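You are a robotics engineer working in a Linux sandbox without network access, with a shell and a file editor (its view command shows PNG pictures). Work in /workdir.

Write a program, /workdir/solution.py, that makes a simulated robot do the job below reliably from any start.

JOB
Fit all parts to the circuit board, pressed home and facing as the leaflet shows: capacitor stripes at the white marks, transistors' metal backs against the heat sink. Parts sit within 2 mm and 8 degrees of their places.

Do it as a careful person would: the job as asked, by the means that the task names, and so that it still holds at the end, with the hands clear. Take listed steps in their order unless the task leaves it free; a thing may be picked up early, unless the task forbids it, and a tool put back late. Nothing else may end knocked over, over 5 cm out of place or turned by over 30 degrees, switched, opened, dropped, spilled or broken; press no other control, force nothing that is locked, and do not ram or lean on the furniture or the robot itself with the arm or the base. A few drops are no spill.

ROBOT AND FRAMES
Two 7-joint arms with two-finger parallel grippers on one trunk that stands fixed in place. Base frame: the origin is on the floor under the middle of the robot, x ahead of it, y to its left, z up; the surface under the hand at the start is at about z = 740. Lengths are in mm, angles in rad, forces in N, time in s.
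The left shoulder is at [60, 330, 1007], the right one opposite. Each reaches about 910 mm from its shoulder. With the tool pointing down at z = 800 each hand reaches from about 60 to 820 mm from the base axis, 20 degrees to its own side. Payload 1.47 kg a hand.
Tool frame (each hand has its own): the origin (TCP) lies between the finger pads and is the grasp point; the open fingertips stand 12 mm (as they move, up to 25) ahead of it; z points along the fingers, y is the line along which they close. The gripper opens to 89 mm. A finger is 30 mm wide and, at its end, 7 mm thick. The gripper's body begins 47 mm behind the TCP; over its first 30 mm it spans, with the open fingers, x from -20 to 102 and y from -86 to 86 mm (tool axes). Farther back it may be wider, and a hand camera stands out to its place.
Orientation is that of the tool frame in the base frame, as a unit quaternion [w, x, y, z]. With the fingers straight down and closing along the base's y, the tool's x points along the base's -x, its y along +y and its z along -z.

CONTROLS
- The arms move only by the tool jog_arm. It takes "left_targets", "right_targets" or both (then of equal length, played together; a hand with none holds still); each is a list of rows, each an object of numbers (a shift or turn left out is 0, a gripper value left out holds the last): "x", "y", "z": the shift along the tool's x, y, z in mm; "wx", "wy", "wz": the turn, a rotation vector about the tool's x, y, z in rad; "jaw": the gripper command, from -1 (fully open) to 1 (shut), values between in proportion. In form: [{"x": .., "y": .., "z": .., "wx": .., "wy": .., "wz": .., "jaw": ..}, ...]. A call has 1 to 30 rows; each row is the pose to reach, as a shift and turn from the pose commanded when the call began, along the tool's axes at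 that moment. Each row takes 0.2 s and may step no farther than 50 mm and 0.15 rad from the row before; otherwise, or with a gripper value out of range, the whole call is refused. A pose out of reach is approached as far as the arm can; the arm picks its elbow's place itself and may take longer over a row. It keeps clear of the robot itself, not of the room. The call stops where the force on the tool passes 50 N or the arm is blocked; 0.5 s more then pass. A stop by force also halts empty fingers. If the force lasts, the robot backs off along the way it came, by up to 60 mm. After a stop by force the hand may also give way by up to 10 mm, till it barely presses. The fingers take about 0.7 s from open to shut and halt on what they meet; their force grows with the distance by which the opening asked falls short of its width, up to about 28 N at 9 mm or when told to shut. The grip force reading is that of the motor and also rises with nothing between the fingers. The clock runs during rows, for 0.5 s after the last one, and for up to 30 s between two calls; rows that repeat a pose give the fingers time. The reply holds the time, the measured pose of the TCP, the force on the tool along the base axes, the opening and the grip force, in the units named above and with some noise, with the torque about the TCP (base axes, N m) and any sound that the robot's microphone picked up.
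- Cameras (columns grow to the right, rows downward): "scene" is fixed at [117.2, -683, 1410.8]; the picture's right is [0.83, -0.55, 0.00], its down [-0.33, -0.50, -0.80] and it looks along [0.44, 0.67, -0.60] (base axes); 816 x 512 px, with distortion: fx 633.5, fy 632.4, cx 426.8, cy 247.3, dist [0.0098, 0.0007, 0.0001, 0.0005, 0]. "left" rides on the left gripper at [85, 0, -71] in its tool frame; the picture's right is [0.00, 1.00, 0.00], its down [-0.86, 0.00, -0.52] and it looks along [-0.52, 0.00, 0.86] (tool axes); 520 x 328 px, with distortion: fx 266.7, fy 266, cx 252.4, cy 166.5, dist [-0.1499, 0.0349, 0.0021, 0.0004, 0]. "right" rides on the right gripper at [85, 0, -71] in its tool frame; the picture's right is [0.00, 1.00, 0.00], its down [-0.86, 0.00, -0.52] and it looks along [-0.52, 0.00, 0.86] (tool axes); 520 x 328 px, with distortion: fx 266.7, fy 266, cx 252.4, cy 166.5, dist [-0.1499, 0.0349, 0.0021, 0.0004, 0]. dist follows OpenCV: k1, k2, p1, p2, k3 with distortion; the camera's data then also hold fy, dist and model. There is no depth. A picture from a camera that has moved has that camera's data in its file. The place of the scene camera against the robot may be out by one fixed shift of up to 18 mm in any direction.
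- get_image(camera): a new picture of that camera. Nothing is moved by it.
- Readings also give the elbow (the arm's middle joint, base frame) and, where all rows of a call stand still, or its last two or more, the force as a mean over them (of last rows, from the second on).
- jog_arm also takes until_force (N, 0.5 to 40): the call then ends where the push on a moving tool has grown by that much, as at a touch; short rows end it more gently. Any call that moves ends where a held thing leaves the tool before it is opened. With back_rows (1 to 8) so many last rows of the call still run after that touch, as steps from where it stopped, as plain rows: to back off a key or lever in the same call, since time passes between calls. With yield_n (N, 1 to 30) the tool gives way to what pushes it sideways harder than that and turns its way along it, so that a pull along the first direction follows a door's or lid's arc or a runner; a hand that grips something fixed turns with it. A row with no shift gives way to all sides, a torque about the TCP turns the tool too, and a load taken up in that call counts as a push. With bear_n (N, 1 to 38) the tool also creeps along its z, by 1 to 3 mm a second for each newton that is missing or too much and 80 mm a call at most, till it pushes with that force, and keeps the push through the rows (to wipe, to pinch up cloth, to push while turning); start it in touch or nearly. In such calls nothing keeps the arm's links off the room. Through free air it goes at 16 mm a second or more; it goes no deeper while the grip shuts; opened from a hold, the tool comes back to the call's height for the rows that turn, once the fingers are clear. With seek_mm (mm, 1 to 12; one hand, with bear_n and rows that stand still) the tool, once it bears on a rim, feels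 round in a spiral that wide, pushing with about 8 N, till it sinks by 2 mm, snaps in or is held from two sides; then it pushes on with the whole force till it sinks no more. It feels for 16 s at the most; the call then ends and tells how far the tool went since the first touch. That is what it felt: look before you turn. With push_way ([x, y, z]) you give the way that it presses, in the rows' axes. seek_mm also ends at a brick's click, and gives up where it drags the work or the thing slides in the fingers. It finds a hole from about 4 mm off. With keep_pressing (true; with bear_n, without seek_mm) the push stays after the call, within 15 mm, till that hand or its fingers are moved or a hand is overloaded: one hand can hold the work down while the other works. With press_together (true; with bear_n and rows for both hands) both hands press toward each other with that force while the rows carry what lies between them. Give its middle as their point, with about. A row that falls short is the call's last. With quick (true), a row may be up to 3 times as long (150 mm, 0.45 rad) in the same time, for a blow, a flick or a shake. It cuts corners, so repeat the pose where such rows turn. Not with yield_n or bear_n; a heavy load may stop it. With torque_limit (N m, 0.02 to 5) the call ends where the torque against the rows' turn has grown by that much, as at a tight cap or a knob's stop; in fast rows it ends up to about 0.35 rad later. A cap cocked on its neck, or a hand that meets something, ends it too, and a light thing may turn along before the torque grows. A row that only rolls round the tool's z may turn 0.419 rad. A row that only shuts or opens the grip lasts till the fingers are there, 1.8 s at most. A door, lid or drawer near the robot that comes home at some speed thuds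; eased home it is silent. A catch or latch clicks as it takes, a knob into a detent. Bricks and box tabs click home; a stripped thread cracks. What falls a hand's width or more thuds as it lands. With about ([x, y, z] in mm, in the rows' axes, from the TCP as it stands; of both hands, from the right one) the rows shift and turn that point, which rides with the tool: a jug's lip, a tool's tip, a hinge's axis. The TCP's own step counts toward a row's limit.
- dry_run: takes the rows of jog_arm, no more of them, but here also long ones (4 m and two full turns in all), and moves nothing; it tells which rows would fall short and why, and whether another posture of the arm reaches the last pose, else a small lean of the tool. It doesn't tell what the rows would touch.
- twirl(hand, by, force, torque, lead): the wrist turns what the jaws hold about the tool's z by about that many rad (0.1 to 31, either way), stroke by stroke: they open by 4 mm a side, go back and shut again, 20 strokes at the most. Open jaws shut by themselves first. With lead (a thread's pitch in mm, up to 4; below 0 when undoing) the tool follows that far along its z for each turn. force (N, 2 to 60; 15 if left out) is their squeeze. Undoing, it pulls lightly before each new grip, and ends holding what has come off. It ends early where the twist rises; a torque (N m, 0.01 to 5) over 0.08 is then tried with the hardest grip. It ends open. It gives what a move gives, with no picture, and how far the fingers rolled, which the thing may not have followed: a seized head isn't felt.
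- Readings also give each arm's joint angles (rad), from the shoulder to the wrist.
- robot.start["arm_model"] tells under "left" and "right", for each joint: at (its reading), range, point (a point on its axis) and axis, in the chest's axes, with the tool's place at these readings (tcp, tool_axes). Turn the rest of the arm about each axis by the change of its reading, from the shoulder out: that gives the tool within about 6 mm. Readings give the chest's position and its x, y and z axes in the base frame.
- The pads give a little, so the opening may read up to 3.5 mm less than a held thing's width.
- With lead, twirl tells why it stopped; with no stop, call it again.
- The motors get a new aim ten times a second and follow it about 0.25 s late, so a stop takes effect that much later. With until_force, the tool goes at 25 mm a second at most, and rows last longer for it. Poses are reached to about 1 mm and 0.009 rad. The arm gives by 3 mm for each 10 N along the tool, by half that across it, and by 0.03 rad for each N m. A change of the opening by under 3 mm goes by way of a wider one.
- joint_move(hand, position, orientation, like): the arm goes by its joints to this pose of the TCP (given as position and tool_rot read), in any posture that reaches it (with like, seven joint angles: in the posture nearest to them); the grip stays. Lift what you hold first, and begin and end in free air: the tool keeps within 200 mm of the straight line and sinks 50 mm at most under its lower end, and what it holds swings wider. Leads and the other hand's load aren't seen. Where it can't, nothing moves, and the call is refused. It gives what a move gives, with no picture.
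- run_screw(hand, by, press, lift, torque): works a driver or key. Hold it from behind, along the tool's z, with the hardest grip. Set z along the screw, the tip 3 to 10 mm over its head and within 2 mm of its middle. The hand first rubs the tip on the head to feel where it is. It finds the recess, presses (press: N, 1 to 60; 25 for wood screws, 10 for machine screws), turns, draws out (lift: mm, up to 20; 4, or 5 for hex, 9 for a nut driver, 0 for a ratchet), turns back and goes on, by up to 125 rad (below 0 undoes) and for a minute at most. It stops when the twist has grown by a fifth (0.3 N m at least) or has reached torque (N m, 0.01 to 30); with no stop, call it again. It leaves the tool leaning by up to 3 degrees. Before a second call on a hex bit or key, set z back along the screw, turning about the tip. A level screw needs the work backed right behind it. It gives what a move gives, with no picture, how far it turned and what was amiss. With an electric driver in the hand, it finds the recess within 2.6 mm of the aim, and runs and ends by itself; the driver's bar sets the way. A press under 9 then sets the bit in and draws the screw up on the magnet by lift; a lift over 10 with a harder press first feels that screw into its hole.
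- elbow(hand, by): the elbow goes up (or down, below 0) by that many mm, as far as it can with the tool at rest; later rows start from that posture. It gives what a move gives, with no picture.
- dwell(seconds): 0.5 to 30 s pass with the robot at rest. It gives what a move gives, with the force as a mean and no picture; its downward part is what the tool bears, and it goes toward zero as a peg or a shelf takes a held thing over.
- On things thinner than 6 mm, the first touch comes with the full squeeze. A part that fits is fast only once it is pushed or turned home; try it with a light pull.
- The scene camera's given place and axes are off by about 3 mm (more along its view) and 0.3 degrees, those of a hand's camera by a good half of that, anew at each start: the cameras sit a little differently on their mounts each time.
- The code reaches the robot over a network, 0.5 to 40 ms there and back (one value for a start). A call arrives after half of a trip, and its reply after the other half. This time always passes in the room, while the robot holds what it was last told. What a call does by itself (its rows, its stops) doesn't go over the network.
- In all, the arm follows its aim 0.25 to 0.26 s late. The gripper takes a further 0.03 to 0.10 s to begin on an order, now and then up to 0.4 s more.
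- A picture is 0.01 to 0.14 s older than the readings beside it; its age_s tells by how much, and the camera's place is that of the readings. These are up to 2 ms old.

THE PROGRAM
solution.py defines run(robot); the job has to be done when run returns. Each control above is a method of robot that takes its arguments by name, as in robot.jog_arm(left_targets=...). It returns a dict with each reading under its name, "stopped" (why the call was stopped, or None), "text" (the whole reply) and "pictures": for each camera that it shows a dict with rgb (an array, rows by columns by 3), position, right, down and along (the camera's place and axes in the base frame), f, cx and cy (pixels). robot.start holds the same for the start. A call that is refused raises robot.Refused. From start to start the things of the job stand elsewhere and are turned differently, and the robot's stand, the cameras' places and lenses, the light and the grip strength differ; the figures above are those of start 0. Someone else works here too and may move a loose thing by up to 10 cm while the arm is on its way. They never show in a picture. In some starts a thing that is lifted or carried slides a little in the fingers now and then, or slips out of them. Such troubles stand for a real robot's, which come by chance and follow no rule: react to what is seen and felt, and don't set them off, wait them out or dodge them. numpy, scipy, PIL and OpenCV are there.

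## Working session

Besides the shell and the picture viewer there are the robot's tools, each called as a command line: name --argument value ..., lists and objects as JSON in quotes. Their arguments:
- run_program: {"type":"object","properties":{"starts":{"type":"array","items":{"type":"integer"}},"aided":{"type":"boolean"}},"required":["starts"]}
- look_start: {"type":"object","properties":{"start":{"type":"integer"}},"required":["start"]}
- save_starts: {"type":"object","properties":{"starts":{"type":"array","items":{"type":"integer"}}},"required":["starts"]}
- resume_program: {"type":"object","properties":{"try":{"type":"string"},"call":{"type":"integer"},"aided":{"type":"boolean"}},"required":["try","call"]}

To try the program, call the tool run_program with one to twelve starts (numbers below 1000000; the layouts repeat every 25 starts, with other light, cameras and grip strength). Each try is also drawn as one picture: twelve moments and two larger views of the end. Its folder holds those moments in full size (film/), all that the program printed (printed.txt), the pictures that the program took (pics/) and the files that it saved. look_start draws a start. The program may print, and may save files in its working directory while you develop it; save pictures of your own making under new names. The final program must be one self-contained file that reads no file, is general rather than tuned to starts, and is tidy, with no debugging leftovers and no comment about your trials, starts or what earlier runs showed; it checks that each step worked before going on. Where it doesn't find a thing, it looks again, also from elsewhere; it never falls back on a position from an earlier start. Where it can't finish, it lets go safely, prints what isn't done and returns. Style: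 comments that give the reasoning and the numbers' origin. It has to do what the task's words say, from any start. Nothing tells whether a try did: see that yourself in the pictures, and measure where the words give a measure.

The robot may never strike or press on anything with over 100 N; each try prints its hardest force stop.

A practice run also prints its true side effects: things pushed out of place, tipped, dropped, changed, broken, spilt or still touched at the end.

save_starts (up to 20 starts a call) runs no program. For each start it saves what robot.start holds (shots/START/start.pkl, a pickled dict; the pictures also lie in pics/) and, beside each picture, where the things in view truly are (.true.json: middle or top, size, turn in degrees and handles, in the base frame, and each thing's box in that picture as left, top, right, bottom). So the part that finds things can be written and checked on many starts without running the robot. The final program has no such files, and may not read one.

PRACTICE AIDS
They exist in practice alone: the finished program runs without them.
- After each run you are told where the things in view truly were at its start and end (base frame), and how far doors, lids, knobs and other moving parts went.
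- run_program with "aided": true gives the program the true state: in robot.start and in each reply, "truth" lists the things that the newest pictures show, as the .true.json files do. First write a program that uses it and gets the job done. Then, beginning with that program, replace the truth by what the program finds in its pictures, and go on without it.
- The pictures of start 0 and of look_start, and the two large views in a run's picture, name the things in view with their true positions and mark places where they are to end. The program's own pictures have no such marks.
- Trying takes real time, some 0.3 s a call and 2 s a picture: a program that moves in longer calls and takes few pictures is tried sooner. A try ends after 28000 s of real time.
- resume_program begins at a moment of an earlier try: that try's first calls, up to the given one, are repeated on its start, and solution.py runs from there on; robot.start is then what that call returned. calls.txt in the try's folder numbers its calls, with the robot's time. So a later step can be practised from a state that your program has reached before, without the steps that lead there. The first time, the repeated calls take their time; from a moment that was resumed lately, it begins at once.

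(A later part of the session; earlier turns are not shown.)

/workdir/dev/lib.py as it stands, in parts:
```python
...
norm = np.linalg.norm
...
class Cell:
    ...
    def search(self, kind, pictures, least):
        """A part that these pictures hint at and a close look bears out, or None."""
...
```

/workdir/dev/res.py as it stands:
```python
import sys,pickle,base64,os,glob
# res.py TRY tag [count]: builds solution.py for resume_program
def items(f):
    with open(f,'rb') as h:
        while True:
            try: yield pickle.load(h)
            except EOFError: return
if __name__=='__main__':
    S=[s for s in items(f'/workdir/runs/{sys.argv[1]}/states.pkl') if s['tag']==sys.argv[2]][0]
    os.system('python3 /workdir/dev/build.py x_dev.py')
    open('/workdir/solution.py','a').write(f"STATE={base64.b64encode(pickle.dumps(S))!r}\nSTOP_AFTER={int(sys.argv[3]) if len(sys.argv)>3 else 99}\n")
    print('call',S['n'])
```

```bash
cd /workdir; cat src/m3*.py src/m4*.py
```

```text
# ---------------------------------------------------------------- pictures

class Picture:
    """A hand camera's picture, with the hands as they stood when it was taken."""

    def __init__(self, shot, arm):
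        self.arm, self.shot, self.rgb = arm, shot, shot["rgb"]
        axes = Rotation.from_matrix(np.c_[shot["right"], shot["down"], shot["along"]])
        self.reported = pose(axes.as_matrix(), shot["position"])
        self.hands = np.concatenate([placed(arm.tool, hand_boxes(arm.width)[:FINGER_BOXES]),
                                     placed(arm.other.tool, hand_boxes(arm.other.width))])

    @property
    def eye(self):
        return inv(self.arm.base) @ self.reported @ self.arm.mount

    def project(self, points, eye=None):
        """Pixels of points, by OpenCV's lens model; far outside for what is out of view."""
        eye = self.eye if eye is None else eye
        c = (points - eye[:3, 3]) @ eye[:3, :3]
        depth = np.maximum(c[..., 2], 1e-3)
        x, y = c[..., 0] / depth, c[..., 1] / depth
        r = np.minimum(x * x + y * y, 3)
        s = self.shot
        k1, k2, p1, p2, k3 = s["dist"]
        g = 1 + r * (k1 + r * (k2 + r * k3))
        u = s["cx"] + s["f"] * (x * g + 2 * p1 * x * y + p2 * (r + 2 * x * x))
        v = s["cy"] + s["fy"] * (y * g + p1 * (r + 2 * y * y) + 2 * p2 * x * y)
        return np.where(r[..., None] < 3, np.stack([u, v], -1), -1000)

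    def sample(self, points, how=cv2.INTER_CUBIC):
        """The colours at a grid of points, and which of the points are in the picture."""
        at = self.project(points).astype(np.float32)
        inside = ((at > 1) & (at < np.array(self.rgb.shape[1::-1]) - 2)).all(-1)
        return cv2.remap(self.rgb, at, None, how, borderMode=cv2.BORDER_REPLICATE), inside

    def in_sight(self, points, boxes=()):
        """Which points are in the picture and hidden neither by a hand nor by these boxes."""
        flat, eye = points.reshape(-1, 3), self.eye[:3, 3]
        depth, _ = cast(eye, unit(flat - eye), [*self.hands, *boxes])
        at = self.project(flat)
        inside = ((at > 1) & (at < np.array(self.rgb.shape[1::-1]) - 2)).all(-1)
        return (inside & (depth > norm(flat - eye, axis=1))).reshape(points.shape[:-1])


def level_grid(centre, xs, ys):
    """Points of a level plane: rows go along y, columns along x."""
    return np.asarray(centre, float) + xs[None, :, None] * X + ys[:, None, None] * Y


def colour_features(rgb):
    """Log brightness, and the logs of red and blue against green, which shade leaves alone.

    The 10 grey levels added keep the grain of dark pixels from looking like colour.
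    """
    log = np.log(np.asarray(rgb, np.float32) + 10)
    return np.stack([log.mean(-1), log[..., 0] - log[..., 1], log[..., 2] - log[..., 1]], -1)


def rough_board_poses(picture):
    """Poses of the green patches that have the bare board's size, 130 x 210, nearest first."""
    xs, ys = np.arange(200, 1000, 2.0), np.arange(-500, 500, 2.0)
    rgb, inside = picture.sample(level_grid((0, 0, 0), xs, ys), cv2.INTER_LINEAR)
    f = colour_features(rgb)
    green = (inside & (f[..., 1] < -0.15) & (f[..., 2] < -0.04)).astype(np.uint8)
    green = cv2.morphologyEx(green, cv2.MORPH_CLOSE, np.ones((3, 3), np.uint8))
    green = cv2.morphologyEx(green, cv2.MORPH_OPEN, np.ones((3, 3), np.uint8))
    found = []
    for outline in cv2.findContours(green, cv2.RETR_EXTERNAL, cv2.CHAIN_APPROX_SIMPLE)[0]:
        (i, j), sides, degrees = cv2.minAreaRect(outline)
        if abs(2 * np.sort(sides) - [130, 210]).max() < 30:
            yaw = rad((degrees + 45) % 90 - 45)
            found.append(pose(turn(yaw * Z), (xs[0] + 2 * i, ys[0] + 2 * j, 0)))
    return sorted(found, key=lambda T: T[0, 3])


def ring_pattern_shift(picture, reach=16):
    """Where the pattern of all rings lies against its expected place, to half a mm."""
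    steps = np.arange(-115, 115, 0.5)
    grey = picture.sample(level_grid((0, 0, 0), steps, steps))[0][..., ::2].mean(2).astype(np.uint8)
    bright = np.clip(grey.astype(np.float32) - cv2.medianBlur(grey, 21), 0, 40)
    pattern = np.zeros_like(bright)
    for x, y, r in RINGS:
        d = np.hypot(steps[None] - x, steps[:, None] - y) / r
        pattern += np.select([d < 0.5, d < 1, d < 1.4], [-1, 1, -0.5]).astype(np.float32)
    m = 2 * reach
    i, j = cv2.minMaxLoc(cv2.matchTemplate(bright, pattern[m:-m, m:-m], cv2.TM_CCORR))[3]
    return np.array([i - m, j - m, 0]) / 2


def find_rings(picture, offset, reach):
    """Indices and pixels of the rings that are seen within reach of their expected places."""
    step, indices, pixels = 0.125, [], []
    for k in np.flatnonzero(picture.in_sight(RING_POINTS + offset)):
        r, centre = RINGS[k, 2], RING_POINTS[k] + offset
        near, wide = np.arange(-r - 0.5, r + 0.51, step), np.arange(-r - 0.5 - reach, r + 0.51 + reach, step)
        d = np.hypot(*np.meshgrid(near, near))
        ring = cv2.GaussianBlur((0.25 + 0.75 * (d < r) - (d < r / 2)).astype(np.float32), (0, 0), 0.3 / step)
        grey = picture.sample(level_grid(centre, wide, wide))[0][..., ::2].mean(2, dtype=np.float32)
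        match = cv2.matchTemplate(grey, ring, cv2.TM_CCOEFF_NORMED)
        _, best, _, (i, j) = cv2.minMaxLoc(match)
        if best > 0.65 and 0 < min(i, j) and max(i, j) < len(match) - 1:
            di, dj = ((a - c) / (2 * (a + c - 2 * best) - 1e-9)
                      for a, _, c in (match[j, i - 1:i + 2], match[j - 1:j + 2, i]))
            indices.append(k)
            pixels.append(picture.project(centre + np.array([i + di, j + dj, 0]) * step - reach * (X + Y)))
    return np.array(indices, int), np.array(pixels).reshape(-1, 2)


def calibrate(arm, pictures):
    """Fits the camera's place on its mount and the board's pose to the rings in the pictures.

    Returns the number of pictures that agree with the result. Angles are scaled by the
    200 mm viewing distance, so that all ten unknowns are in mm. A roll of the camera looks
    much like a turn of the board; by the task it is under 0.2 degrees, so it is held small.
    """
    base, stiffness = arm.base, np.repeat([0.05, 0.4, 2.0], [4, 3, 3])

    def poses(x):
        return base @ pose(turn(x[3] / 200 * Z), x[:3]), pose(turn(x[7:] / 200), x[4:7])

    def errors(x):
        b, m = poses(x)
        return [p.project(RING_POINTS[k], inv(b) @ p.reported @ m) - at for p, k, at in seen]

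    def residuals(x):
        return np.r_[np.concatenate(errors(x)).ravel() * weights, stiffness * x]

    x, seen = np.zeros(10), []
    for reach in (2.0, 1.5):
        seen = [(p, *find_rings(p, ring_pattern_shift(p) if reach == 2 else 0, reach)) for p in pictures]
        seen = [s for s in seen if len(s[1]) >= 6]
        if not seen:
            return 0
        weights = 1.0
        for _ in range(4):
            x = gauss_newton(residuals, x, 2)
            weights = 1 / np.hypot(1, np.concatenate(errors(x)).ravel() / 0.5)
        arm.set_frames(*poses(x))
    return sum(np.median(norm(e, axis=1)) < 0.8 for e in errors(x))


def find_leaflet(pictures):
    """The pose of the leaflet's foot: pale paper just inside its outline, wood just outside."""
    foot, side = np.linspace(-200, 200, 21), np.linspace(15, 120, 8)
    inner = [(0, y, 5) for y in foot] + [(0, s * 205, z) for s in (1, -1) for z in side]
    outer = [(0, y, -6) for y in foot] + [(0, s * 217, z) for s in (1, -1) for z in side]
    points = np.array(inner + outer) @ LEAFLET_LEAN.T
    signs = np.repeat([1.0, -1.0], len(inner))
    maps = []
    for p in pictures:
        f = colour_features(cv2.blur(p.rgb, (3, 3)))
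        paper = np.clip((0.3 - abs(f[..., 1]) - abs(f[..., 2])) / 0.1, -1, 1)
        maps.append(paper * (f[..., 0] > np.median(f[..., 0]) - 0.6))  # the dark fingers say nothing

    def poses(x):
        return pose(turn(x[:, 2:] / 200 * Z), np.c_[x[:, :2], np.full(len(x), TABLE)])

    def score(x):
        at = apply(poses(x), points)
        return sum(cv2.remap(m, p.project(at).astype(np.float32), None, cv2.INTER_LINEAR) @ signs
                   for p, m in zip(pictures, maps))

    x = RANDOM.uniform((140, -300, -70), (400, 300, 70), (4000, 3))
    for spread in (25, 12, 6, 3, 1.5):
        best = x[np.argsort(-score(x))[:30]]
        x = np.r_[best, np.repeat(best, 15, 0) + RANDOM.normal(0, spread, (450, 3)) * (0.5, 2, 0.7)]
    scores = score(x)
    return poses(x)[scores.argmax()], scores.max() / len(points)


def colour_balance(pictures):
    """How a camera's colours are off, from the pink foam pads, which are large and plain."""
    steps = np.arange(-80, 81, 10.0)
    points = np.concatenate([level_grid(pad, steps, steps) for pad in FOAM_PADS])
    pink = np.concatenate([p.sample(points)[0][p.in_sight(points)] for p in pictures])
    return np.median(colour_features(pink), 0) - (5.05, 0.34, 0.05)


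# ---------------------------------------------------------------- fitting models to pictures

# How each material looks, fitted to pictures of parts in known poses; all in hundredths.
# First how often it shows fine bright detail. Then its colours in light, in shade and where
# it mirrors the bench, each as: share, the three colour features, the spread in brightness
# and the spread in the other two.
COLOURS = {
    UNKNOWN: (30, "60 480 3 -3 50 10, 40 440 0 -10 80 70"),
    FINGER: (10, "100 370 2 0 35 8"),
    WOOD: (4, "86 465 19 -30 25 5, 12 404 20 -29 41 6, 2 375 29 -43 32 7"),
    MAT: (4, "95 462 -20 13 24 4, 4 384 -19 13 27 6, 1 421 9 6 55 12"),
    FOAM: (4, "93 493 35 5 23 4, 6 410 35 5 27 6, 1 406 5 10 38 9"),
    PCB: (16, "47 425 -76 -47 20 8, 31 438 -52 -38 24 8, 22 482 -22 -21 33 10"),
    STEEL: (4, "88 499 0 -2 34 5, 7 456 -12 8 27 6, 5 425 -31 -21 44 16"),
    BLACK: (19, "61 386 3 -3 46 8, 16 402 30 3 56 6, 10 362 21 -17 48 21, 8 376 -38 -33 48 15, 5 390 -17 12 46 5"),
    METAL: (40, "42 458 36 2 24 4, 28 471 -3 -9 42 9, 15 429 -31 -29 40 9, 10 406 -59 -43 29 10, 5 478 20 0 24 6"),
    WHITE: (29, "76 503 1 1 29 6, 17 439 4 -7 32 19, 7 452 -6 21 31 9"),
    BLUE: (17, "35 417 -23 54 22 9, 30 408 -1 37 38 13, 23 444 6 12 43 16, 12 359 -65 36 37 28"),
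    GREEN: (21, "46 441 -69 -50 29 8, 33 435 -46 -36 47 10, 11 436 -23 -21 47 14, 10 368 -73 -50 27 14"),
    RED: (11, "37 409 94 11 36 6, 27 410 77 7 35 7, 20 420 55 1 51 9, 16 459 31 -3 47 11"),
    YELLOW: (21, "40 472 15 -113 26 9, 25 463 15 -77 39 10, 22 472 9 -30 54 14, 13 423 17 -150 42 13"),
    ORANGE: (16, "44 454 57 -63 21 8, 24 445 46 -38 39 9, 21 423 61 -91 35 11, 11 467 23 -11 50 12"),
    COPPER: (61, "56 435 31 -67 31 15, 35 375 48 -67 37 21, 9 413 18 -17 43 17"),
    GOLD: (9, "58 461 25 -84 23 5, 15 457 21 -67 34 7, 14 441 34 -48 28 19, 9 393 19 -98 26 24, 4 527 7 -46 19 11"),
    FINS: (76, "37 444 23 -63 33 8, 24 392 33 -90 32 12, 22 350 42 -127 26 16, 17 441 24 -39 49 17"),
    PRINT: (89, "94 452 1 -3 44 4, 6 403 4 -6 45 14"),
    PIN: (51, "53 470 2 -4 49 7, 28 467 12 -12 28 11, 13 435 -1 -17 33 24, 6 397 -12 -8 41 32"),
    GILT: (77, "55 448 28 -21 27 7, 26 408 59 -11 28 13, 18 394 21 -10 35 11"),
}
DETAIL = np.float32([COLOURS[stuff][0] / 100 for stuff in sorted(COLOURS)])
COLOUR_LOW, COLOUR_STEP, COLOUR_BINS = np.array([2.3, -1.6, -2.4]), np.array([0.15, 0.05, 0.05]), (23, 68, 76)


def colour_tables():
    """For each material, how likely each bin of colour features is."""
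    f = COLOUR_LOW + COLOUR_STEP * (np.indices(COLOUR_BINS).reshape(3, -1).T + 0.5)
    tables = np.zeros((len(COLOURS), len(f)), np.float32)
    for stuff, (_, rows) in COLOURS.items():
        for share, *mean, shade, hue in np.array([row.split() for row in rows.split(",")], float) / 100:
            tables[stuff] += share / (shade * hue ** 2) * np.exp(-(((f - mean) / (shade, hue, hue)) ** 2).sum(1) / 2)
    return tables


LIKELIHOOD = colour_tables()


class View:
    """A picture round one place, as an ideal camera aimed at it would see it.

    boxes are the known things, which hide a part or are its background. Poses are reckoned
    in frame; for a part in the fingers that is the holder's tool frame.
    """

    def __init__(self, picture, centre, radius, boxes, frame=np.eye(4), zoom=1.25, other_arm=False):
        eye = picture.eye
        place, distance = eye[:3, 3], norm(centre - eye[:3, 3])
        camera = pose(facing(centre - place, eye[:3, 0]), place)
        self.camera = inv(frame) @ camera
        self.drift = frame[:3, :3].T * other_arm  # how an error between the arms' frames would move it
        self.focal = zoom * picture.shot["f"]
        self.half = int(self.focal * min(1.0, radius / distance))
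        rays = self.rays()
        slant, rays = np.float32(rays[..., 2]), np.float32(rays @ camera[:3, :3].T)
        rgb, inside = picture.sample(place + rays)
        self.rgb = cv2.GaussianBlur(np.float32(rgb), (0, 0), 0.6)
        self.features = colour_features(rgb) - picture.arm.balance
        bins = ((self.features - COLOUR_LOW) / COLOUR_STEP).astype(int)
        self.bins = np.ravel_multi_index(bins.reshape(-1, 3).T, COLOUR_BINS, mode="clip")
        # Bright detail under 4.5 mm wide: print, fins and pins. Steps between plain areas don't count.
        size = 2 * int(2.25 * self.focal / distance + 0.5) + 1
        fine = cv2.morphologyEx(cv2.GaussianBlur(np.float32(self.features[..., 0]), (0, 0), 0.6),
                                cv2.MORPH_TOPHAT, np.ones((size, size), np.uint8))
        self.detail = np.clip(cv2.dilate(fine, np.ones((3, 3), np.uint8)).ravel() / 0.2 - 0.5, 0, 1)
        # One ray serves four pixels, to save time.
        reach, stuff = (a.reshape(self.half + 1, -1).repeat(2, 0).repeat(2, 1)[1:, 1:]
                        for a in cast(place, rays[::2, ::2].reshape(-1, 3), [*picture.hands, *boxes]))
        self.depth, self.stuff = reach * slant * inside, stuff.ravel()
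        self.nearest = cv2.erode(self.depth, np.ones((5, 5), np.uint8))
        # The sides and feet of the bench's steps lie in deep shade, so black means nothing there.
        points = (place + rays * reach[..., None]).reshape(-1, 3)
        crevice = support(points, RIMS) > points[:, 2] + 1
        self.background = (0.75 * self.likelihood(self.stuff) + crevice * self.likelihood(BLACK) + 0.002
                           + 0.25 * self.likelihood(np.c_[[UNKNOWN, WOOD, MAT, FOAM]]).mean(0))
        self.cache = {}

    def rays(self):
        """Each pixel's line of sight, in the camera's axes."""
        steps = np.arange(-self.half, self.half + 1) / self.focal
        return unit(level_grid(Z, steps, steps))

    def likelihood(self, stuff):
        return LIKELIHOOD[stuff, self.bins] * (1 - DETAIL[stuff] + (2 * DETAIL[stuff] - 1) * self.detail)

    def evidence(self, kind):
        """Per material and pixel, the log odds of the part against the background (about -3 to 3)."""
        if kind not in self.cache:
            own = self.likelihood(np.c_[kind.materials])
            self.cache = {kind: np.float32(np.log(own / (self.background + 0.05 * own.sum(0)) + 0.04))}
< truncated lines 280-306 >
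...some) - kind.middle) @ AROUND.T).argmax(1)]
        total[k:k + 400] += (odds * areas * (depth < view.depth.ravel()[at] + 3)).sum(1)
    return total / len(views)


def jiggle(kind, T, by_mm, by_rad):
    """The poses, each shifted and turned about the part's middle at random."""
    middle = apply(T, kind.middle)
    spin = RANDOM.normal(0, by_rad, middle.shape)
    spin[:, [0, 2]] *= min(1, 25 / kind.radius)  # a long part's ends would swing far
    R = T[:, :3, :3] @ turn(spin)
    return pose(R, middle + RANDOM.normal(0, by_mm, middle.shape) - R @ kind.middle)


def climb(kind, T, score, schedule):
    """Improves each pose by random steps; schedule rows are (poses kept, step in mm, step in rad)."""
    value = score(T)
    for keep, by_mm, by_rad in schedule:
        order = np.argsort(-value)[:keep]
        T, value = T[order], value[order]
        trial = jiggle(kind, np.repeat(T, 16, 0), by_mm, by_rad).reshape(len(T), 16, 4, 4)
        values = score(trial.reshape(-1, 4, 4)).reshape(len(T), 16)
        better = np.flatnonzero(values.max(1) > value)
        T[better], value[better] = trial[better, values[better].argmax(1)], values[better].max(1)
    return T[np.argsort(-value)]


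def difference(kind, A, B):
    """How far the part's corners lie apart at most between two poses that look different."""
    return min(norm(apply(A, kind.corners) - apply(B @ W, kind.corners), axis=1).max() for W in kind.ways)


def visible_edges(kind, T, view):
    """The rows of kind.edges that show in a view: outlines, and creases of over 20 degrees."""
    eye = view.eye_from(T)
    e = kind.edges
    to = eye - e[:, :3]
    a, b = (to * e[:, 6:9]).sum(1) > 0, (to * e[:, 9:12]).sum(1) > 0
    e = e[(a != b) | (a & b & ((e[:, 6:9] * e[:, 9:12]).sum(1) < 0.94))]
    u, v, depth = view.project(e[:, :3], T)
    e = e[depth < view.nearest.ravel()[view.pixel(u, v)] + 2.5]
    return e[~kind.hidden(e[:, :3], eye)]


def match_edges(edges, T, view, reach):
    """Looks across each edge for a step in colour within reach pixels.

    Returns the points, the way across, how far that way the step lies (mm), how clear it
    is (0 to 1) and the size of a pixel there.
    """
    points = apply(T, edges[:, :3])
    across = unit(np.cross(edges[:, 3:6] @ T[:3, :3].T, points - view.camera[:3, 3]))
    flat = (across @ view.camera[:3, :3])[:, :2]
    n = unit(flat)
    d, line = np.arange(-reach - 1.5, reach + 1.51, 0.5), 0
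    for along in (-0.68, 0.68, 0):  # on the heat sink these lie a third of a fin apart, which evens the fins out
        u, v, depth = view.project(edges[:, :3] + along * edges[:, 3:6] * edges[:, 12:], T)
        line += cv2.remap(view.rgb, np.float32(u[:, None] + d * n[:, :1]), np.float32(v[:, None] + d * n[:, 1:]),
                          cv2.INTER_LINEAR, borderMode=cv2.BORDER_REPLICATE) / 3
    step = norm(line[:, 4:] - line[:, :-4], axis=2)
    contrast = (step / (norm(line[:, 4:] + line[:, :-4], axis=2) / 2 + 60))[:, 1:-1]
    before, here, after = step[:, :-2], step[:, 1:-1], step[:, 2:]
    offset = d[3:-3] + 0.25 * (after - before) / np.maximum(2 * here - before - after, 1e-6)
    clear = contrast ** 2 / (contrast ** 2 + 0.1 ** 2) * (here >= before) * (here > after)
    k = np.arange(len(edges)), (clear * np.exp(-(d[3:-3] / reach) ** 2)).argmax(1)
    size = depth / view.focal * norm(flat, axis=1)
    return points, across, np.clip(offset[k], -reach - 1, reach + 1) * size, clear[k], size


def refine(kind, T, views, reaches=(4, 3, 3, 2, 2, 2), prior=None):
    """Moves a pose till the model's edges lie on the pictures' edges.

    The unknowns are a shift, a turn about the middle, and an offset between the arms' frames,
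    which is seen where the holder has turned between pictures. prior(T) may add weighted
    errors that should be 0. Returns the pose and the views, moved by that offset.
    """
    views, drift = [copy.copy(v) for v in views], np.zeros(3)
    for k, reach in enumerate(reaches):
        if k % 3 == 0:
            edges = [visible_edges(kind, T, v) for v in views]
        middle = apply(T, kind.middle)

        def moved(x):
            return shift(middle + x[:3]) @ pose(turn(x[3:6])) @ shift(-middle) @ T

        H = np.diag([0.3] * 3 + [30.0] * 3 + [1.0] * 3)  # damping; the arms' frames agree to about 1 mm
        g = np.r_[np.zeros(6), -drift]
        for view, e in zip(views, edges):
            if len(e):
                points, across, miss, clear, size = match_edges(e, T, view, reach)
                J = np.c_[across, np.cross(points - middle, across), -across @ view.drift]
                w = 1.5 * e[:, 12] * clear / (1 + (miss / (0.4 * reach * size)) ** 2)
                H += J.T @ (J * w[:, None])
                g += J.T @ (w * miss)
        if prior:
            r = prior(T)
            J = np.array([(prior(moved(1e-4 * e)) - r) / 1e-4 for e in np.eye(9)]).T
            H, g = H + J.T @ J, g - J.T @ r
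        x = np.linalg.solve(H, g)
        T, drift = moved(x), drift + x[6:]
        for view in views:
            view.camera = shift(view.drift @ x[6:]) @ view.camera
    return T, views


class Fit:
    """A pose and how well the pictures bear it out.

    colour: the mean log odds over the area in sight. outline: the share of edges that are found.
    quality: over 1 for a part that is there. Black is common in shade, so it is never strong evidence.
    """

    def __init__(self, kind, T, views):
        self.pose, self.views = T, views
        odds, area, found, length = np.zeros((4, len(views)))
        for i, view in enumerate(views):
            eye = view.eye_from(T)
            w = kind.areas * (unit(eye - kind.points) * kind.normals).sum(1)
            u, v, depth = view.project(kind.points, T)
            at = view.pixel(u, v)
            k = np.flatnonzero((w > 0) & (depth < view.depth.ravel()[at] + 1.5))
            k = k[~kind.hidden(kind.points[k], eye)]
            odds[i], area[i] = view.evidence(kind)[kind.layers[k], at[k]] @ w[k], w[k].sum()
            e = visible_edges(kind, T, view)
            if len(e):
                _, _, miss, clear, size = match_edges(e, T, view, 2)
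                found[i], length[i] = e[:, 12] @ (clear * np.exp(-(miss / size / 1.3) ** 2)), e[:, 12].sum()
        self.colours = odds / (area + 20)
        self.colour, self.outline = odds.sum() / (area.sum() + 20), found.sum() / (length.sum() + 10)
        self.quality = self.outline / 0.35 - 0.6 * max(0, (0.6 if kind.stuff == BLACK else 1.3) - self.colour)
        self.score = (odds.sum() + 4 * (found.sum() - 0.3 * length.sum())) / len(views)


SURE = 80.0  # a pose that leads its lookalikes by this score is beyond doubt


def best_fit(kind, T, views, doubt, prior=None):
    """The best pose near one of these, or one of its lookalikes; it also tells its lead over the others.

    doubt(T) tells how unlikely poses are of themselves, as a share of the part's area.
    """
    fits = []

    def score(S):
        return quick_scores(kind, S, views) - kind.areas.sum() * doubt(S)

    def judge(S, views):
        fit = Fit(kind, S, views)
        fit.score -= kind.areas.sum() * doubt(S[None])[0]
        return fit

    def consider(poses, count):
        starts = []
        for S in poses:
            if len(starts) < count and all(difference(kind, S, other) > 3 for other in starts + [f.pose for f in fits]):
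                starts.append(S)
        fits.extend(judge(*refine(kind, S, views, prior=prior)) for S in starts)
        return max(fits, key=lambda f: f.score)

    best = consider(climb(kind, T, score, [(60, 3, 0.2), (40, 2.5, 0.15), (30, 2, 0.12), (20, 1.5, 0.1),
                                           (16, 1, 0.07), (12, 1, 0.06), (8, 0.7, 0.04)]), 4)
    best = consider(climb(kind, best.pose @ kind.lookalikes, score, [(24, 1, 0.05), (12, 0.7, 0.04)]), 3)
    # Turned about where it is, the body scores the same, so that pins and marks alone decide.
    alike = best.pose @ kind.lookalikes
    fits += [judge(S, best.views) for S in alike[np.argsort(-score(alike))[:5]]]
    fits.append(judge(*refine(kind, max(fits, key=lambda f: f.score).pose, views, prior=prior)))
    best = max(fits, key=lambda f: f.score)
    best.lead = min([best.score - f.score for f in fits if difference(kind, f.pose, best.pose) > 8] + [np.inf])
    return best


def fit_on_bench(kind, centre, views, spread, seeds=()):
    """Fits a part that rests on the bench near centre."""
    outer = kind.points[kind.few[::3]]

    def doubt(T):
        # Nothing floats, and nothing sinks in but pins, into the foam or the board.
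        points = apply(T, outer)
        floor = support(points)
        over = points[..., 2] - floor
        sunk = np.where((outer[:, 2] < 0) & (floor > MAT_TOP), 0, -over).max(1)
        return 0.05 * np.maximum(sunk - 2, 0) + 0.01 * np.maximum(over.min(1) - 3, 0)

    # Most parts rest on a face; some lean on an edge of the tray or of a foam pad.
    level = (turn(rad(np.arange(0, 90, 10))[:, None] * Z)[:, None] @ CUBE_TURNS).reshape(-1, 3, 3)
    R = np.r_[level, level, level, Rotation.random(600, RANDOM).as_matrix()]
    if kind.radius > 50:  # the heat sink does not stand on end
        R = np.tile(R[abs(R[:, 2, 1]) < 0.3], (3, 1, 1))
    T = jiggle(kind, pose(R, centre - R @ kind.middle), spread, 0.05)
    return best_fit(kind, np.concatenate([T] + [np.repeat(S[None], 3, 0) for S in seeds]), views, doubt)


def colour_votes(kinds, pictures, boxes):
    """Places above the bench, and for each kind how clearly the pictures show each of its looks there."""
    grid = level_grid((0, 0, 0), np.arange(-220, 320, 4.0), np.arange(-540, 540, 4.0)).reshape(-1, 3)
    grid = np.concatenate([grid + (support(grid) + height)[:, None] * Z for height in (4, 11, 18, 24)])
    totals, count = [np.zeros((len(kind.looks), len(grid))) for kind in kinds], 3  # a few pictures may agree by chance
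    for picture in pictures:
        view = View(picture, apply(picture.eye, 300 * Z), np.inf, boxes, zoom=0.9)
        u, v, depth = view.project(grid, np.eye(4))
        at = view.pixel(u, v)
        weight = (1 < depth) * (depth < view.nearest.ravel()[at] + 3) * (330 / np.maximum(depth, 330)) ** 3
        count = count + weight
        # The fingers, the leaflet's drawings and the room have all sorts of colours.
        gaudy = np.isin(view.stuff, (UNKNOWN, FINGER, WHITE))
        for total, kind in zip(totals, kinds):
            size = int(view.focal / 300 * kind.boxes[0, 3, :3].prod() ** (1 / 3))  # the part's core, from 300 mm
            for row, odds in zip(total, np.where(gaudy, -1.5, view.evidence(kind)[kind.looks])):
                # No picture votes against a place: it may show the part edge on, or from its other side.
                row += weight * np.maximum(0.5 + cv2.blur(odds.reshape(view.depth.shape), (size, size)).ravel()[at], 0)
    return grid, [total / count for total in totals]


def best_views(pictures, place, radius, boxes, count=4):
    """Views of a place from those pictures that show it largest and from the most different sides."""
    pictures = [p for p in pictures if p.in_sight(place + 12 * AROUND[100::10], boxes).mean() > 0.6]
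    rays = np.array([place - p.eye[:3, 3] for p in pictures]).reshape(-1, 3)
    chosen = spread_out(unit(rays), norm(rays, axis=1) / 80, count, enough=0.6)
    return [View(pictures[k], place, radius, boxes) for k in sorted(set(chosen))]


def locate(kind, place, pictures, boxes, spread=3.0, seeds=()):
    """The best fit of a part that rests near a place, or None where no picture shows the place."""
    fit = None
    for _ in range(3):
        views = best_views(pictures, place, kind.radius + 14 + 2 * spread, boxes)
        if not views:
            break
        fit = fit_on_bench(kind, place, views, spread, seeds)
        moved, place, seeds = norm(apply(fit.pose, kind.middle) - place), apply(fit.pose, kind.middle), [fit.pose]
        # The views may have cut the part off; and the right colour with a poor outline asks for a wider search.
        if fit.colour < -0.5 or moved < 12 and (fit.outline > 0.4 or fit.colour < 0):
            break
        spread = max(spread, 6)
    return fit


def find_parts(wanted, pictures, boxes, least=0.8, blanks=()):
    """Yields parts in pictures of the bench, up to as many as wanted gives for each kind.

    boxes are the known things, blanks places that needn't be tried, least the quality asked for.
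    The kinds that are hardest to mistake go first; what they cover is then accounted for.
    """
    found = []

    def known():
        return np.concatenate([boxes] + [part.boxes() for part in found])

    def is_free(kind, T):
        """Whether a part could be there, beside the known things, whose boxes are on the large side."""
        cores = np.array([kind.boxes[:1], kind.boxes[:1]])
        cores[1, 0, 3, :3] = 0
        return (gaps(placed(T, cores), known()) > (-10, 0.5)).all()

    def fits(kind, grid, looks):
        """Fits at the places with the most votes; those that leave some doubt come last."""
        doubtful, tried = [], list(blanks)
        for votes in looks:
            # Shadows and gaps draw votes for black, and now and then pass for a small black part.
            rank, (tries, sure) = votes.copy(), (22, 1.45) if kind.stuff == BLACK else (9, 1.2)
            while tries > 0:
                near = np.flatnonzero(votes > 0.1)
                for place in tried:
                    near = near[norm(grid[near] - place, axis=1) > 16]
                for part in found:
                    off = abs(apply(inv(part.pose), grid[near]) - part.kind.middle) - part.kind.boxes[0, 3, :3]
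                    near = near[off.max(1) > 4]
                if not len(near):
                    break
                tried.append(grid[near[rank[near].argmax()]])
                fit = locate(kind, tried[-1], pictures, known(), kind.radius / 5)
                tries -= 1 if fit else 0.25
                if fit and fit.quality > sure and len(fit.views) > 1:
                    yield fit
                elif fit and fit.quality > least:
                    doubtful.append(fit)
                else:  # false votes come in crowds, as from the shadows between fitted parts
                    rank[norm(grid - tried[-1], axis=1) < 90] *= 0.85
        yield from sorted(doubtful, key=lambda f: -f.quality * len(f.views) ** 0.3)

    for colours in ((FINS, BLUE, GREEN), (YELLOW, ORANGE, RED, COPPER), (BLACK,)):
        kinds = sorted((k for k in wanted if wanted[k] and k.stuff in colours),
                       key=lambda k: (colours.index(k.stuff), -k.radius))
        grid, votes = colour_votes(kinds, pictures if kinds else [], known())
        for kind, own in zip(kinds, votes):
            for fit in itertools.islice((f for f in fits(kind, grid, own) if is_free(kind, f.pose)), wanted[kind]):
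                found.append(Part(kind, fit.pose))
                found[-1].fit = fit
                yield found[-1]
```

```bash
cd /workdir; export OMP_NUM_THREADS=1 OPENBLAS_NUM_THREADS=1; cat dev/fin.py; python3 dev/fin.py 018 | cut -c1-260; python3 dev/fin.py 017 | cut -c1-700; grep -h -A3 "snap" runs/018_start5/log.txt | cut -c1-300
```

```text
# fin.py TRY : the last true pose of each part that is near its home, against that home
import sys,glob,numpy as np
sys.path.insert(0,'/workdir/dev')
from res import items
from lib import *
NAMES={'power transistor':'transistor','heat sink':'heat sink','capacitor':'capacitor','relay':'relay','choke coil':'choke','screw terminal':'terminal','yellow blade fuse':'yellow fuse','orange blade fuse':'orange fuse','logic card':'logic card'}
K={k.name:k for k in kinds_in_order()}
for d in sorted(glob.glob(f'/workdir/runs/{sys.argv[1]}_start*'),key=lambda s:int(s.split('start')[1])):
    last={}; F=None
    for p in items(d+'/pics.pkl'):
        fx=[t for t in p['truth'] if 'fixt' in t['name']]
        if not fx: continue
        F=pose(turn(rad(fx[0]['yaw']+90)*Z),np.array(fx[0]['centre'])+[0,0,4])
        for t in p['truth']:
            if t['name'] not in NAMES: continue
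            k=K[NAMES[t['name']]]; c=(k.corners.max(0)+k.corners.min(0))/2
            for i,h in enumerate(k.homes):
                e=apply(inv(F),t['centre'])-apply(h,c)
                if norm(e)<9: last[k.name,i]=(e,(t['yaw']-fx[0]['yaw']+180)%360-180,t['tilt'])
    s=''
    for k in K.values():
        for i in range(len(k.homes)):
            if (k.name,i) not in last: s+=f' {k.name[:2]}{i+1}:--'; continue
            e,y,t=last[k.name,i]
            if len(k.ways)>1: y=(y+90)%180-90
            s+=f" {k.name[:2]}{i+1}:{norm(e):.1f}/{np.hypot(y,t):.0f}"+(f"!{e.round(1)}y{y:.0f}" if norm(e)>2 or np.hypot(y,t)>5 else '')
    print(d.split('start')[1],None if F is None else F[:2,3],s.replace('. ',' '))
2 [594.  61.]  tr1:-- tr2:-- tr3:-- tr4:-- he1:-- ca1:-- ca2:-- ca3:-- re1:1.4/3 ch1:-- te1:-- te2:-- ye1:1.1/0 or1:1.1/1 lo1:1.1/2
3 [595. -39.]  tr1:-- tr2:-- tr3:-- tr4:-- he1:-- ca1:-- ca2:-- ca3:-- re1:0.0/1 ch1:-- te1:-- te2:-- ye1:0.5/1 or1:0.5/1 lo1:0.4/2
5 [545. -39.]  tr1:-- tr2:-- tr3:-- tr4:-- he1:-- ca1:-- ca2:-- ca3:-- re1:1.0/3 ch1:-- te1:-- te2:-- ye1:1.1/2 or1:1.8/6![0  1  1.5]y0 lo1:1.1/2
6 [445. -39.]  tr1:-- tr2:-- tr3:-- tr4:-- he1:-- ca1:-- ca2:-- ca3:-- re1:1.7/3 ch1:-- te1:-- te2:-- ye1:0.5/1 or1:0.5/0 lo1:0.4/1
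7 [545.  61.]  tr1:-- tr2:-- tr3:-- tr4:-- he1:-- ca1:-- ca2:-- ca3:-- re1:1.0/0 ch1:-- te1:-- te2:-- ye1:1.5/1 or1:1.5/1 lo1:1.2/2
10 [445. -39.]  tr1:-- tr2:-- tr3:-- tr4:-- he1:-- ca1:-- ca2:-- ca3:-- re1:0.0/1 ch1:-- te1:-- te2:-- ye1:0.5/0 or1:0.5/0 lo1:1.1/3
11 [473.  -1.]  tr1:-- tr2:-- tr3:-- tr4:-- he1:-- ca1:-- ca2:-- ca3:-- re1:-- ch1:-- te1:-- te2:-- ye1:-- or1:-- lo1:--
0 [545. -39.]  tr1:0.6/1 tr2:0.6/0 tr3:0.6/1 tr4:0.6/0 he1:0.2/0 ca1:1.1/2 ca2:1.0/2 ca3:0.2/1 re1:0.0/1 ch1:0.1/1 te1:0.5/0 te2:0.5/0 ye1:0.5/1 or1:0.5/2 lo1:0.4/2
1 [632. -92.]  tr1:0.5/3 tr2:0.7/0 tr3:0.7/0 tr4:0.9/0 he1:-- ca1:1.0/4 ca2:1.0/4 ca3:0.2/0 re1:0.4/0 ch1:0.7/0 te1:1.1/0 te2:1.1/2 ye1:0.7/1 or1:-- lo1:8.2/90![ 1.3  4.1 -7 ]y-8
2 [595.  61.]  tr1:0.6/1 tr2:0.6/0 tr3:0.6/0 tr4:0.6/0 he1:0.2/0 ca1:1.0/2 ca2:0.2/1 ca3:1.1/1 re1:1.0/2 ch1:0.1/0 te1:1.2/0 te2:0.5/0 ye1:0.5/0 or1:0.5/1 lo1:1.1/3
3 [566. -49.]  tr1:0.6/0 tr2:0.3/0 tr3:0.4/1 tr4:0.5/1 he1:0.2/0 ca1:0.6/0 ca2:1.1/3 ca3:0.2/0 re1:-- ch1:-- te1:-- te2:-- ye1:-- or1:-- lo1:--
4 [545.  11.]  tr1:0.6/0 tr2:0.6/0 tr3:0.6/0 tr4:0.6/0 he1:0.2/0 ca1:0.2/0 ca2:0.2/1 ca3:0.2/3 re1:2.0/0 ch1:0.1/2 te1:0.5/0 te2:0.5/0 ye1:0.5/0 or1:0.5/0 lo1:1.1/3
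5 [541. -37.]  tr1:0.5/0 tr2:0.4/0 tr3:0.4/0 tr4:0.6/0 he1:0.8/0 ca1:0.3/0 ca2:0.4/0 ca3:0.9/2 re1:-- ch1:-- te1:-- te2:-- ye1:-- or1:-- lo1:--
6 [445. -38.]  tr1:1.2/1 tr2:1.1/0 tr3:1.1/2 tr4:0.4/2 he1:1.0/0 ca1:1.1/1 ca2:0.2/0 ca3:0.2/2 re1:2.2/2![-1  0  2.]y0 ch1:0.1/0 te1:0.5/0 te2:0.5/0 ye1:1.1/0 or1:1.1/0 lo1:1.1/3
7 [ 542. -112.]  tr1:0.4/2 tr2:1.1/2 tr3:2.1/2![-0.3  0.4  2 ]y0 tr4:4.0/3![0  0.6 4 ]y0 he1:1.4/2 ca1:4.6/14![ 0.5 -4.5  0.9]y0 ca2:1.3/1 ca3:1.1/2 re1:-- ch1:-- te1:-- te2:-- ye1:-- or1:-- lo1:--
9 [458. -77.]  tr1:5.2/8![ 1.1  0.6 -5 ]y0 tr2:3.4/5![ 1.4 -0.7 -3 ]y-1 tr3:1.7/5![ 1.1 -0.9 -1 ]y-1 tr4:1.4/5 he1:4.0/8![ 2.8 -0.2 -2.8]y0 ca1:3.8/6![ 1.9  0.7 -3.1]y0 ca2:2.5/7![ 1.7  1.4 -1.1]y0 ca3:3.5/6![ 1.7 -1   2.9]y-1 re1:-- ch1:-- te1:-- te2:-- ye1:-- or1:-- lo1:--
10 [445. -39.]  tr1:0.6/0 tr2:0.6/0 tr3:0.6/0 tr4:0.6/0 he1:0.2/0 ca1:0.2/0 ca2:0.2/1 ca3:0.2/0 re1:1.0/1 ch1:0.1/0 te1:0.5/0 te2:0.5/1 ye1:1.1/0 or1:1.1/1 lo1:0.4/2
11 [350.  33.]  tr1:0.6/0 tr2:0.3/0 tr3:0.1/0 tr4:0.4/0 he1:0.8/0 ca1:-- ca2:-- ca3:-- re1:-- ch1:-- te1:-- te2:-- ye1:-- or1:-- lo1:--
12 [595.  11.]  tr1:1.2/2 tr2:0.6/0 tr3:0.6/1 tr4:0.6/2 he1:1.2/0 ca1:1.3/2 ca2:0.2/1 ca3:1.0/2 re1:1.0/2 ch1:1.0/2 te1:0.5/0 te2:0.5/1 ye1:0.5/0 or1:0.5/0 lo1:0.4/1
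    77    #39 jog_arm left F [-0.5, -0.9, 11.3] M [-0.03, -0.01, 0.01] 16  w 27.9 [ -2.9 -80.9  10.3] heard: snap 
    77        TRUE [ -2. -82.  19.] yaw-90.0 tilt3 fix[[0.0, 0.0, -4.0, -90.0, 0]] tool tilt [ 1.1  2.2 -0. ]
    77   = press_home True [-0.9  1.1 -0.2] 2.4deg
    77   let_go 
--
   280    #154 jog_arm right F [-0.2, 0.3, 0.3] M [0.0, -0.02, 0.03] 12 seek w 8.9 [-51.1 -83.6  12.3] heard: snap stopped in row 2 (right hand): it sank and bears again, or is held from two sides; the commanded pose is now the measured one
   280        TRUE [-50. -82.  17.] yaw90.0 tilt1 fix[[0.0, 0.0, -4.0, -90.0, 0]] tool tilt [-0.6 -0.2  0.1]
   280   = press_home True [-1.1 -0.6  1.8] 0.7deg
   280   let_go 
--
   401    #221 jog_arm left F [0.3, 1.7, 23.4] M [-0.22, 0.15, 0.0] 24  w 29.3 [-52.9 -43.    9. ] heard: snap 
   401        TRUE [-51. -43.  17.] yaw90.0 tilt5 fix[[0.0, 0.0, -4.0, -90.0, 0]] tool tilt [ -0.1   3.5 179.1]
   401   = press_home True [ 2.9 -1.  -1.5] 2.4deg
   401   let_go 
--
   479    #266 jog_arm left F [-0.4, 0.1, 0.3] M [0.03, 0.05, -0.05] 12 seek w 1.5 [-50.6   3.    8.1] heard: snap stopped in row 2 (left hand): it sank and bears again, or is held from two sides; the commanded pose is now the measured one
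   479        TRUE [-50.   3.  18.] yaw-90.0 tilt2 fix[] tool tilt [-1.1 -0.6  0.1]
   479   = press_home True [-0.6  1.  -0.4] 1.3deg
   479   let_go 
```

```bash
cd /workdir; for s in 4 6; do awk '/######## relay1/{f=1} /######## choke1/{f=0} f' runs/017_start$s/log.txt | grep -A14 "press_home " | cut -c1-230 | head -40; echo; done
```

```text
   917   press_home left lean1
   920    #512 joint_move left F [0.6, 0.0, -0.1] w 28.0 [  19.6 -166.7   70.2] 
   923    #513 joint_move left F [-0.8, 0.3, -0.6] w 28.0 [   4.7 -127.3   61.9] 
   925    #514 joint_move left F [0.1, 0.7, -1.0] w 28.0 [ -2.2 -82.1  62.9] 
   927    #515 jog_arm left F [0.4, 0.8, -0.3] w 28.0 [ -1.4 -82.6  23.6] 
   928    #516 jog_arm left F [0.6, 0.0, -0.1] w 28.0 [ -2.6 -82.3  23.6] 
   930    #517 jog_arm left F [0.1, -0.5, -0.1] w 28.0 [ -2.7 -81.4  19. ] stopped in row 5 (left hand): FORCE
   947    #518 jog_arm left F [-1.9, 0.9, 11.5] w 28.0 [ -2.3 -81.6  13.5] 
   949    #519 jog_arm left F [0.9, -0.3, -0.7] w 28.0 [ -2.3 -81.5  13.4] stopped in row 7 (left hand): FORCE
   949   = press_home True [-0.3  0.5  2.9] 0.4deg
   949   let_go 
   953   check_fitted 
   968    = locate relay q1.49 c1.61[0.8 2.3 1.6] o0.52 lead111 d[0.7 0.5 2.3] 2.9deg ERR[0.6 0.7 0.3] yaw-0 tilt3(0)
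   968    there q1.44 c1.58[0.8 2.2 1.6] o0.50 lead0 d[0.4 0.  1.6] 1.1deg

   985   press_home left lean2
   988    #543 joint_move left F [-0.7, -0.7, 0.4] w 27.9 [   9.7 -215.8  111.7] 
   991    #544 joint_move left F [-0.1, 0.1, -0.2] w 27.9 [  -7.8 -147.5   70. ] 
   994    #545 joint_move left F [0.3, 0.5, -0.4] w 27.9 [ -2.  -82.1  62.4] 
   996    #546 jog_arm left F [0.8, -0.5, -1.1] w 27.9 [ -2.7 -81.9  24.3] 
   997    #547 jog_arm left F [-0.2, -0.3, -1.3] w 27.9 [ -1.5 -82.7  23.6] 
   998    #548 jog_arm left F [-1.5, 2.0, 1.3] w 27.9 [ -2.4 -82.4  19.8] stopped in row 5 (left hand): FORCE
  1015    #549 jog_arm left F [0.4, 1.2, 11.8] w 27.9 [ -3.3 -82.1  13.1] 
  1018    #550 jog_arm left F [-0.4, 0.4, -0.4] w 27.9 [ -3.3 -82.1  13.1] stopped in row 7 (left hand): FORCE
  1018   = press_home True [-1.3 -0.1  2.6] 2.8deg
  1018   let_go 
  1022   check_fitted 
  1034    = locate relay q1.49 c1.64[1.7 1.5 1.7] o0.52 lead90 d[-0.9 -0.1  2.4] 2.5deg ERR[ 0.2 -0.2  0.4] yaw-1 tilt0(2)
  1034    there q1.29 c1.63[1.8 1.4 1.7] o0.45 lead0 d[-0.3  0.2  1.4] 2.0deg
```

```bash
cd /workdir; cat > /tmp/th.py <<'E'
import re,glob,numpy as np,collections
R=collections.defaultdict(list)
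for f in sorted(glob.glob('/workdir/runs/01[78]_start*/log.txt')):
    if any(f'017_start{k}/' in f for k in (1,3,5,7,9,11)): continue
    L=open(f).read().split('\n')
    for i,l in enumerate(L):
        if ' there q' in l:
            m=re.search(r'd\[(.*?)\] ([\d.]+)deg',l); d=np.array(m[1].split(),float)
            m2=re.search(r'locate (.*?) q.* d\[(.*?)\] ([\d.]+)deg',L[i-1])
            if m2: R[m2[1]].append((round(float(np.linalg.norm(d)),1),float(m[2]),round(float(np.linalg.norm(np.array(m2[2].split(),float))),1),float(m2[3]),f.split('/')[3][1:]))
for k,v in R.items():
    a=np.array([x[:4] for x in v]); print(k,len(v),'med',np.median(a,0),'p90',np.percentile(a,90,0).round(1),[x for x in v if x[0]>1.3 or x[1]>4.5])
E
python3 /tmp/th.py
```

```text
transistor 24 med [0.5  2.1  0.85 5.45] p90 [0.8 4.1 1.4 7.6] [(0.7, 5.3, 1.4, 7.5, '17_start12')]
heat sink 6 med [0.7 1.2 0.7 1.2] p90 [1.  1.8 1.2 1.8] []
capacitor 18 med [0.5 2.3 0.8 2.9] p90 [0.7 3.2 1.  4.2] []
relay 12 med [0.9  1.8  1.35 2.7 ] p90 [1.6 2.3 2.5 4. ] [(1.6, 1.1, 2.5, 2.9, '17_start4'), (1.4, 2.0, 2.6, 2.5, '17_start6'), (1.8, 3.0, 2.5, 4.1, '18_start6')]
choke 6 med [ 0.25  1.35  1.1  92.4 ] p90 [  0.4   3.6   1.5 179.5] []
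terminal 12 med [0.7  1.15 0.8  1.95] p90 [  1.2   1.8  10.2 125.8] [(1.4, 1.1, 11.2, 170.5, '17_start4')]
yellow fuse 12 med [1.   1.4  1.4  2.85] p90 [  1.4   1.7   2.  179.9] [(1.4, 1.5, 1.4, 1.3, '18_start10'), (1.8, 1.1, 1.9, 179.4, '18_start6')]
orange fuse 13 med [  0.9   0.9   1.2 179.6] p90 [  1.6   2.7   2.4 179.9] [(1.6, 0.7, 1.9, 179.8, '17_start10'), (1.7, 1.6, 1.9, 179.5, '17_start12'), (1.4, 2.2, 2.5, 179.7, '18_start5')]
logic card 12 med [0.55 1.6  0.9  2.9 ] p90 [0.8 1.9 1.6 4.1] []
```

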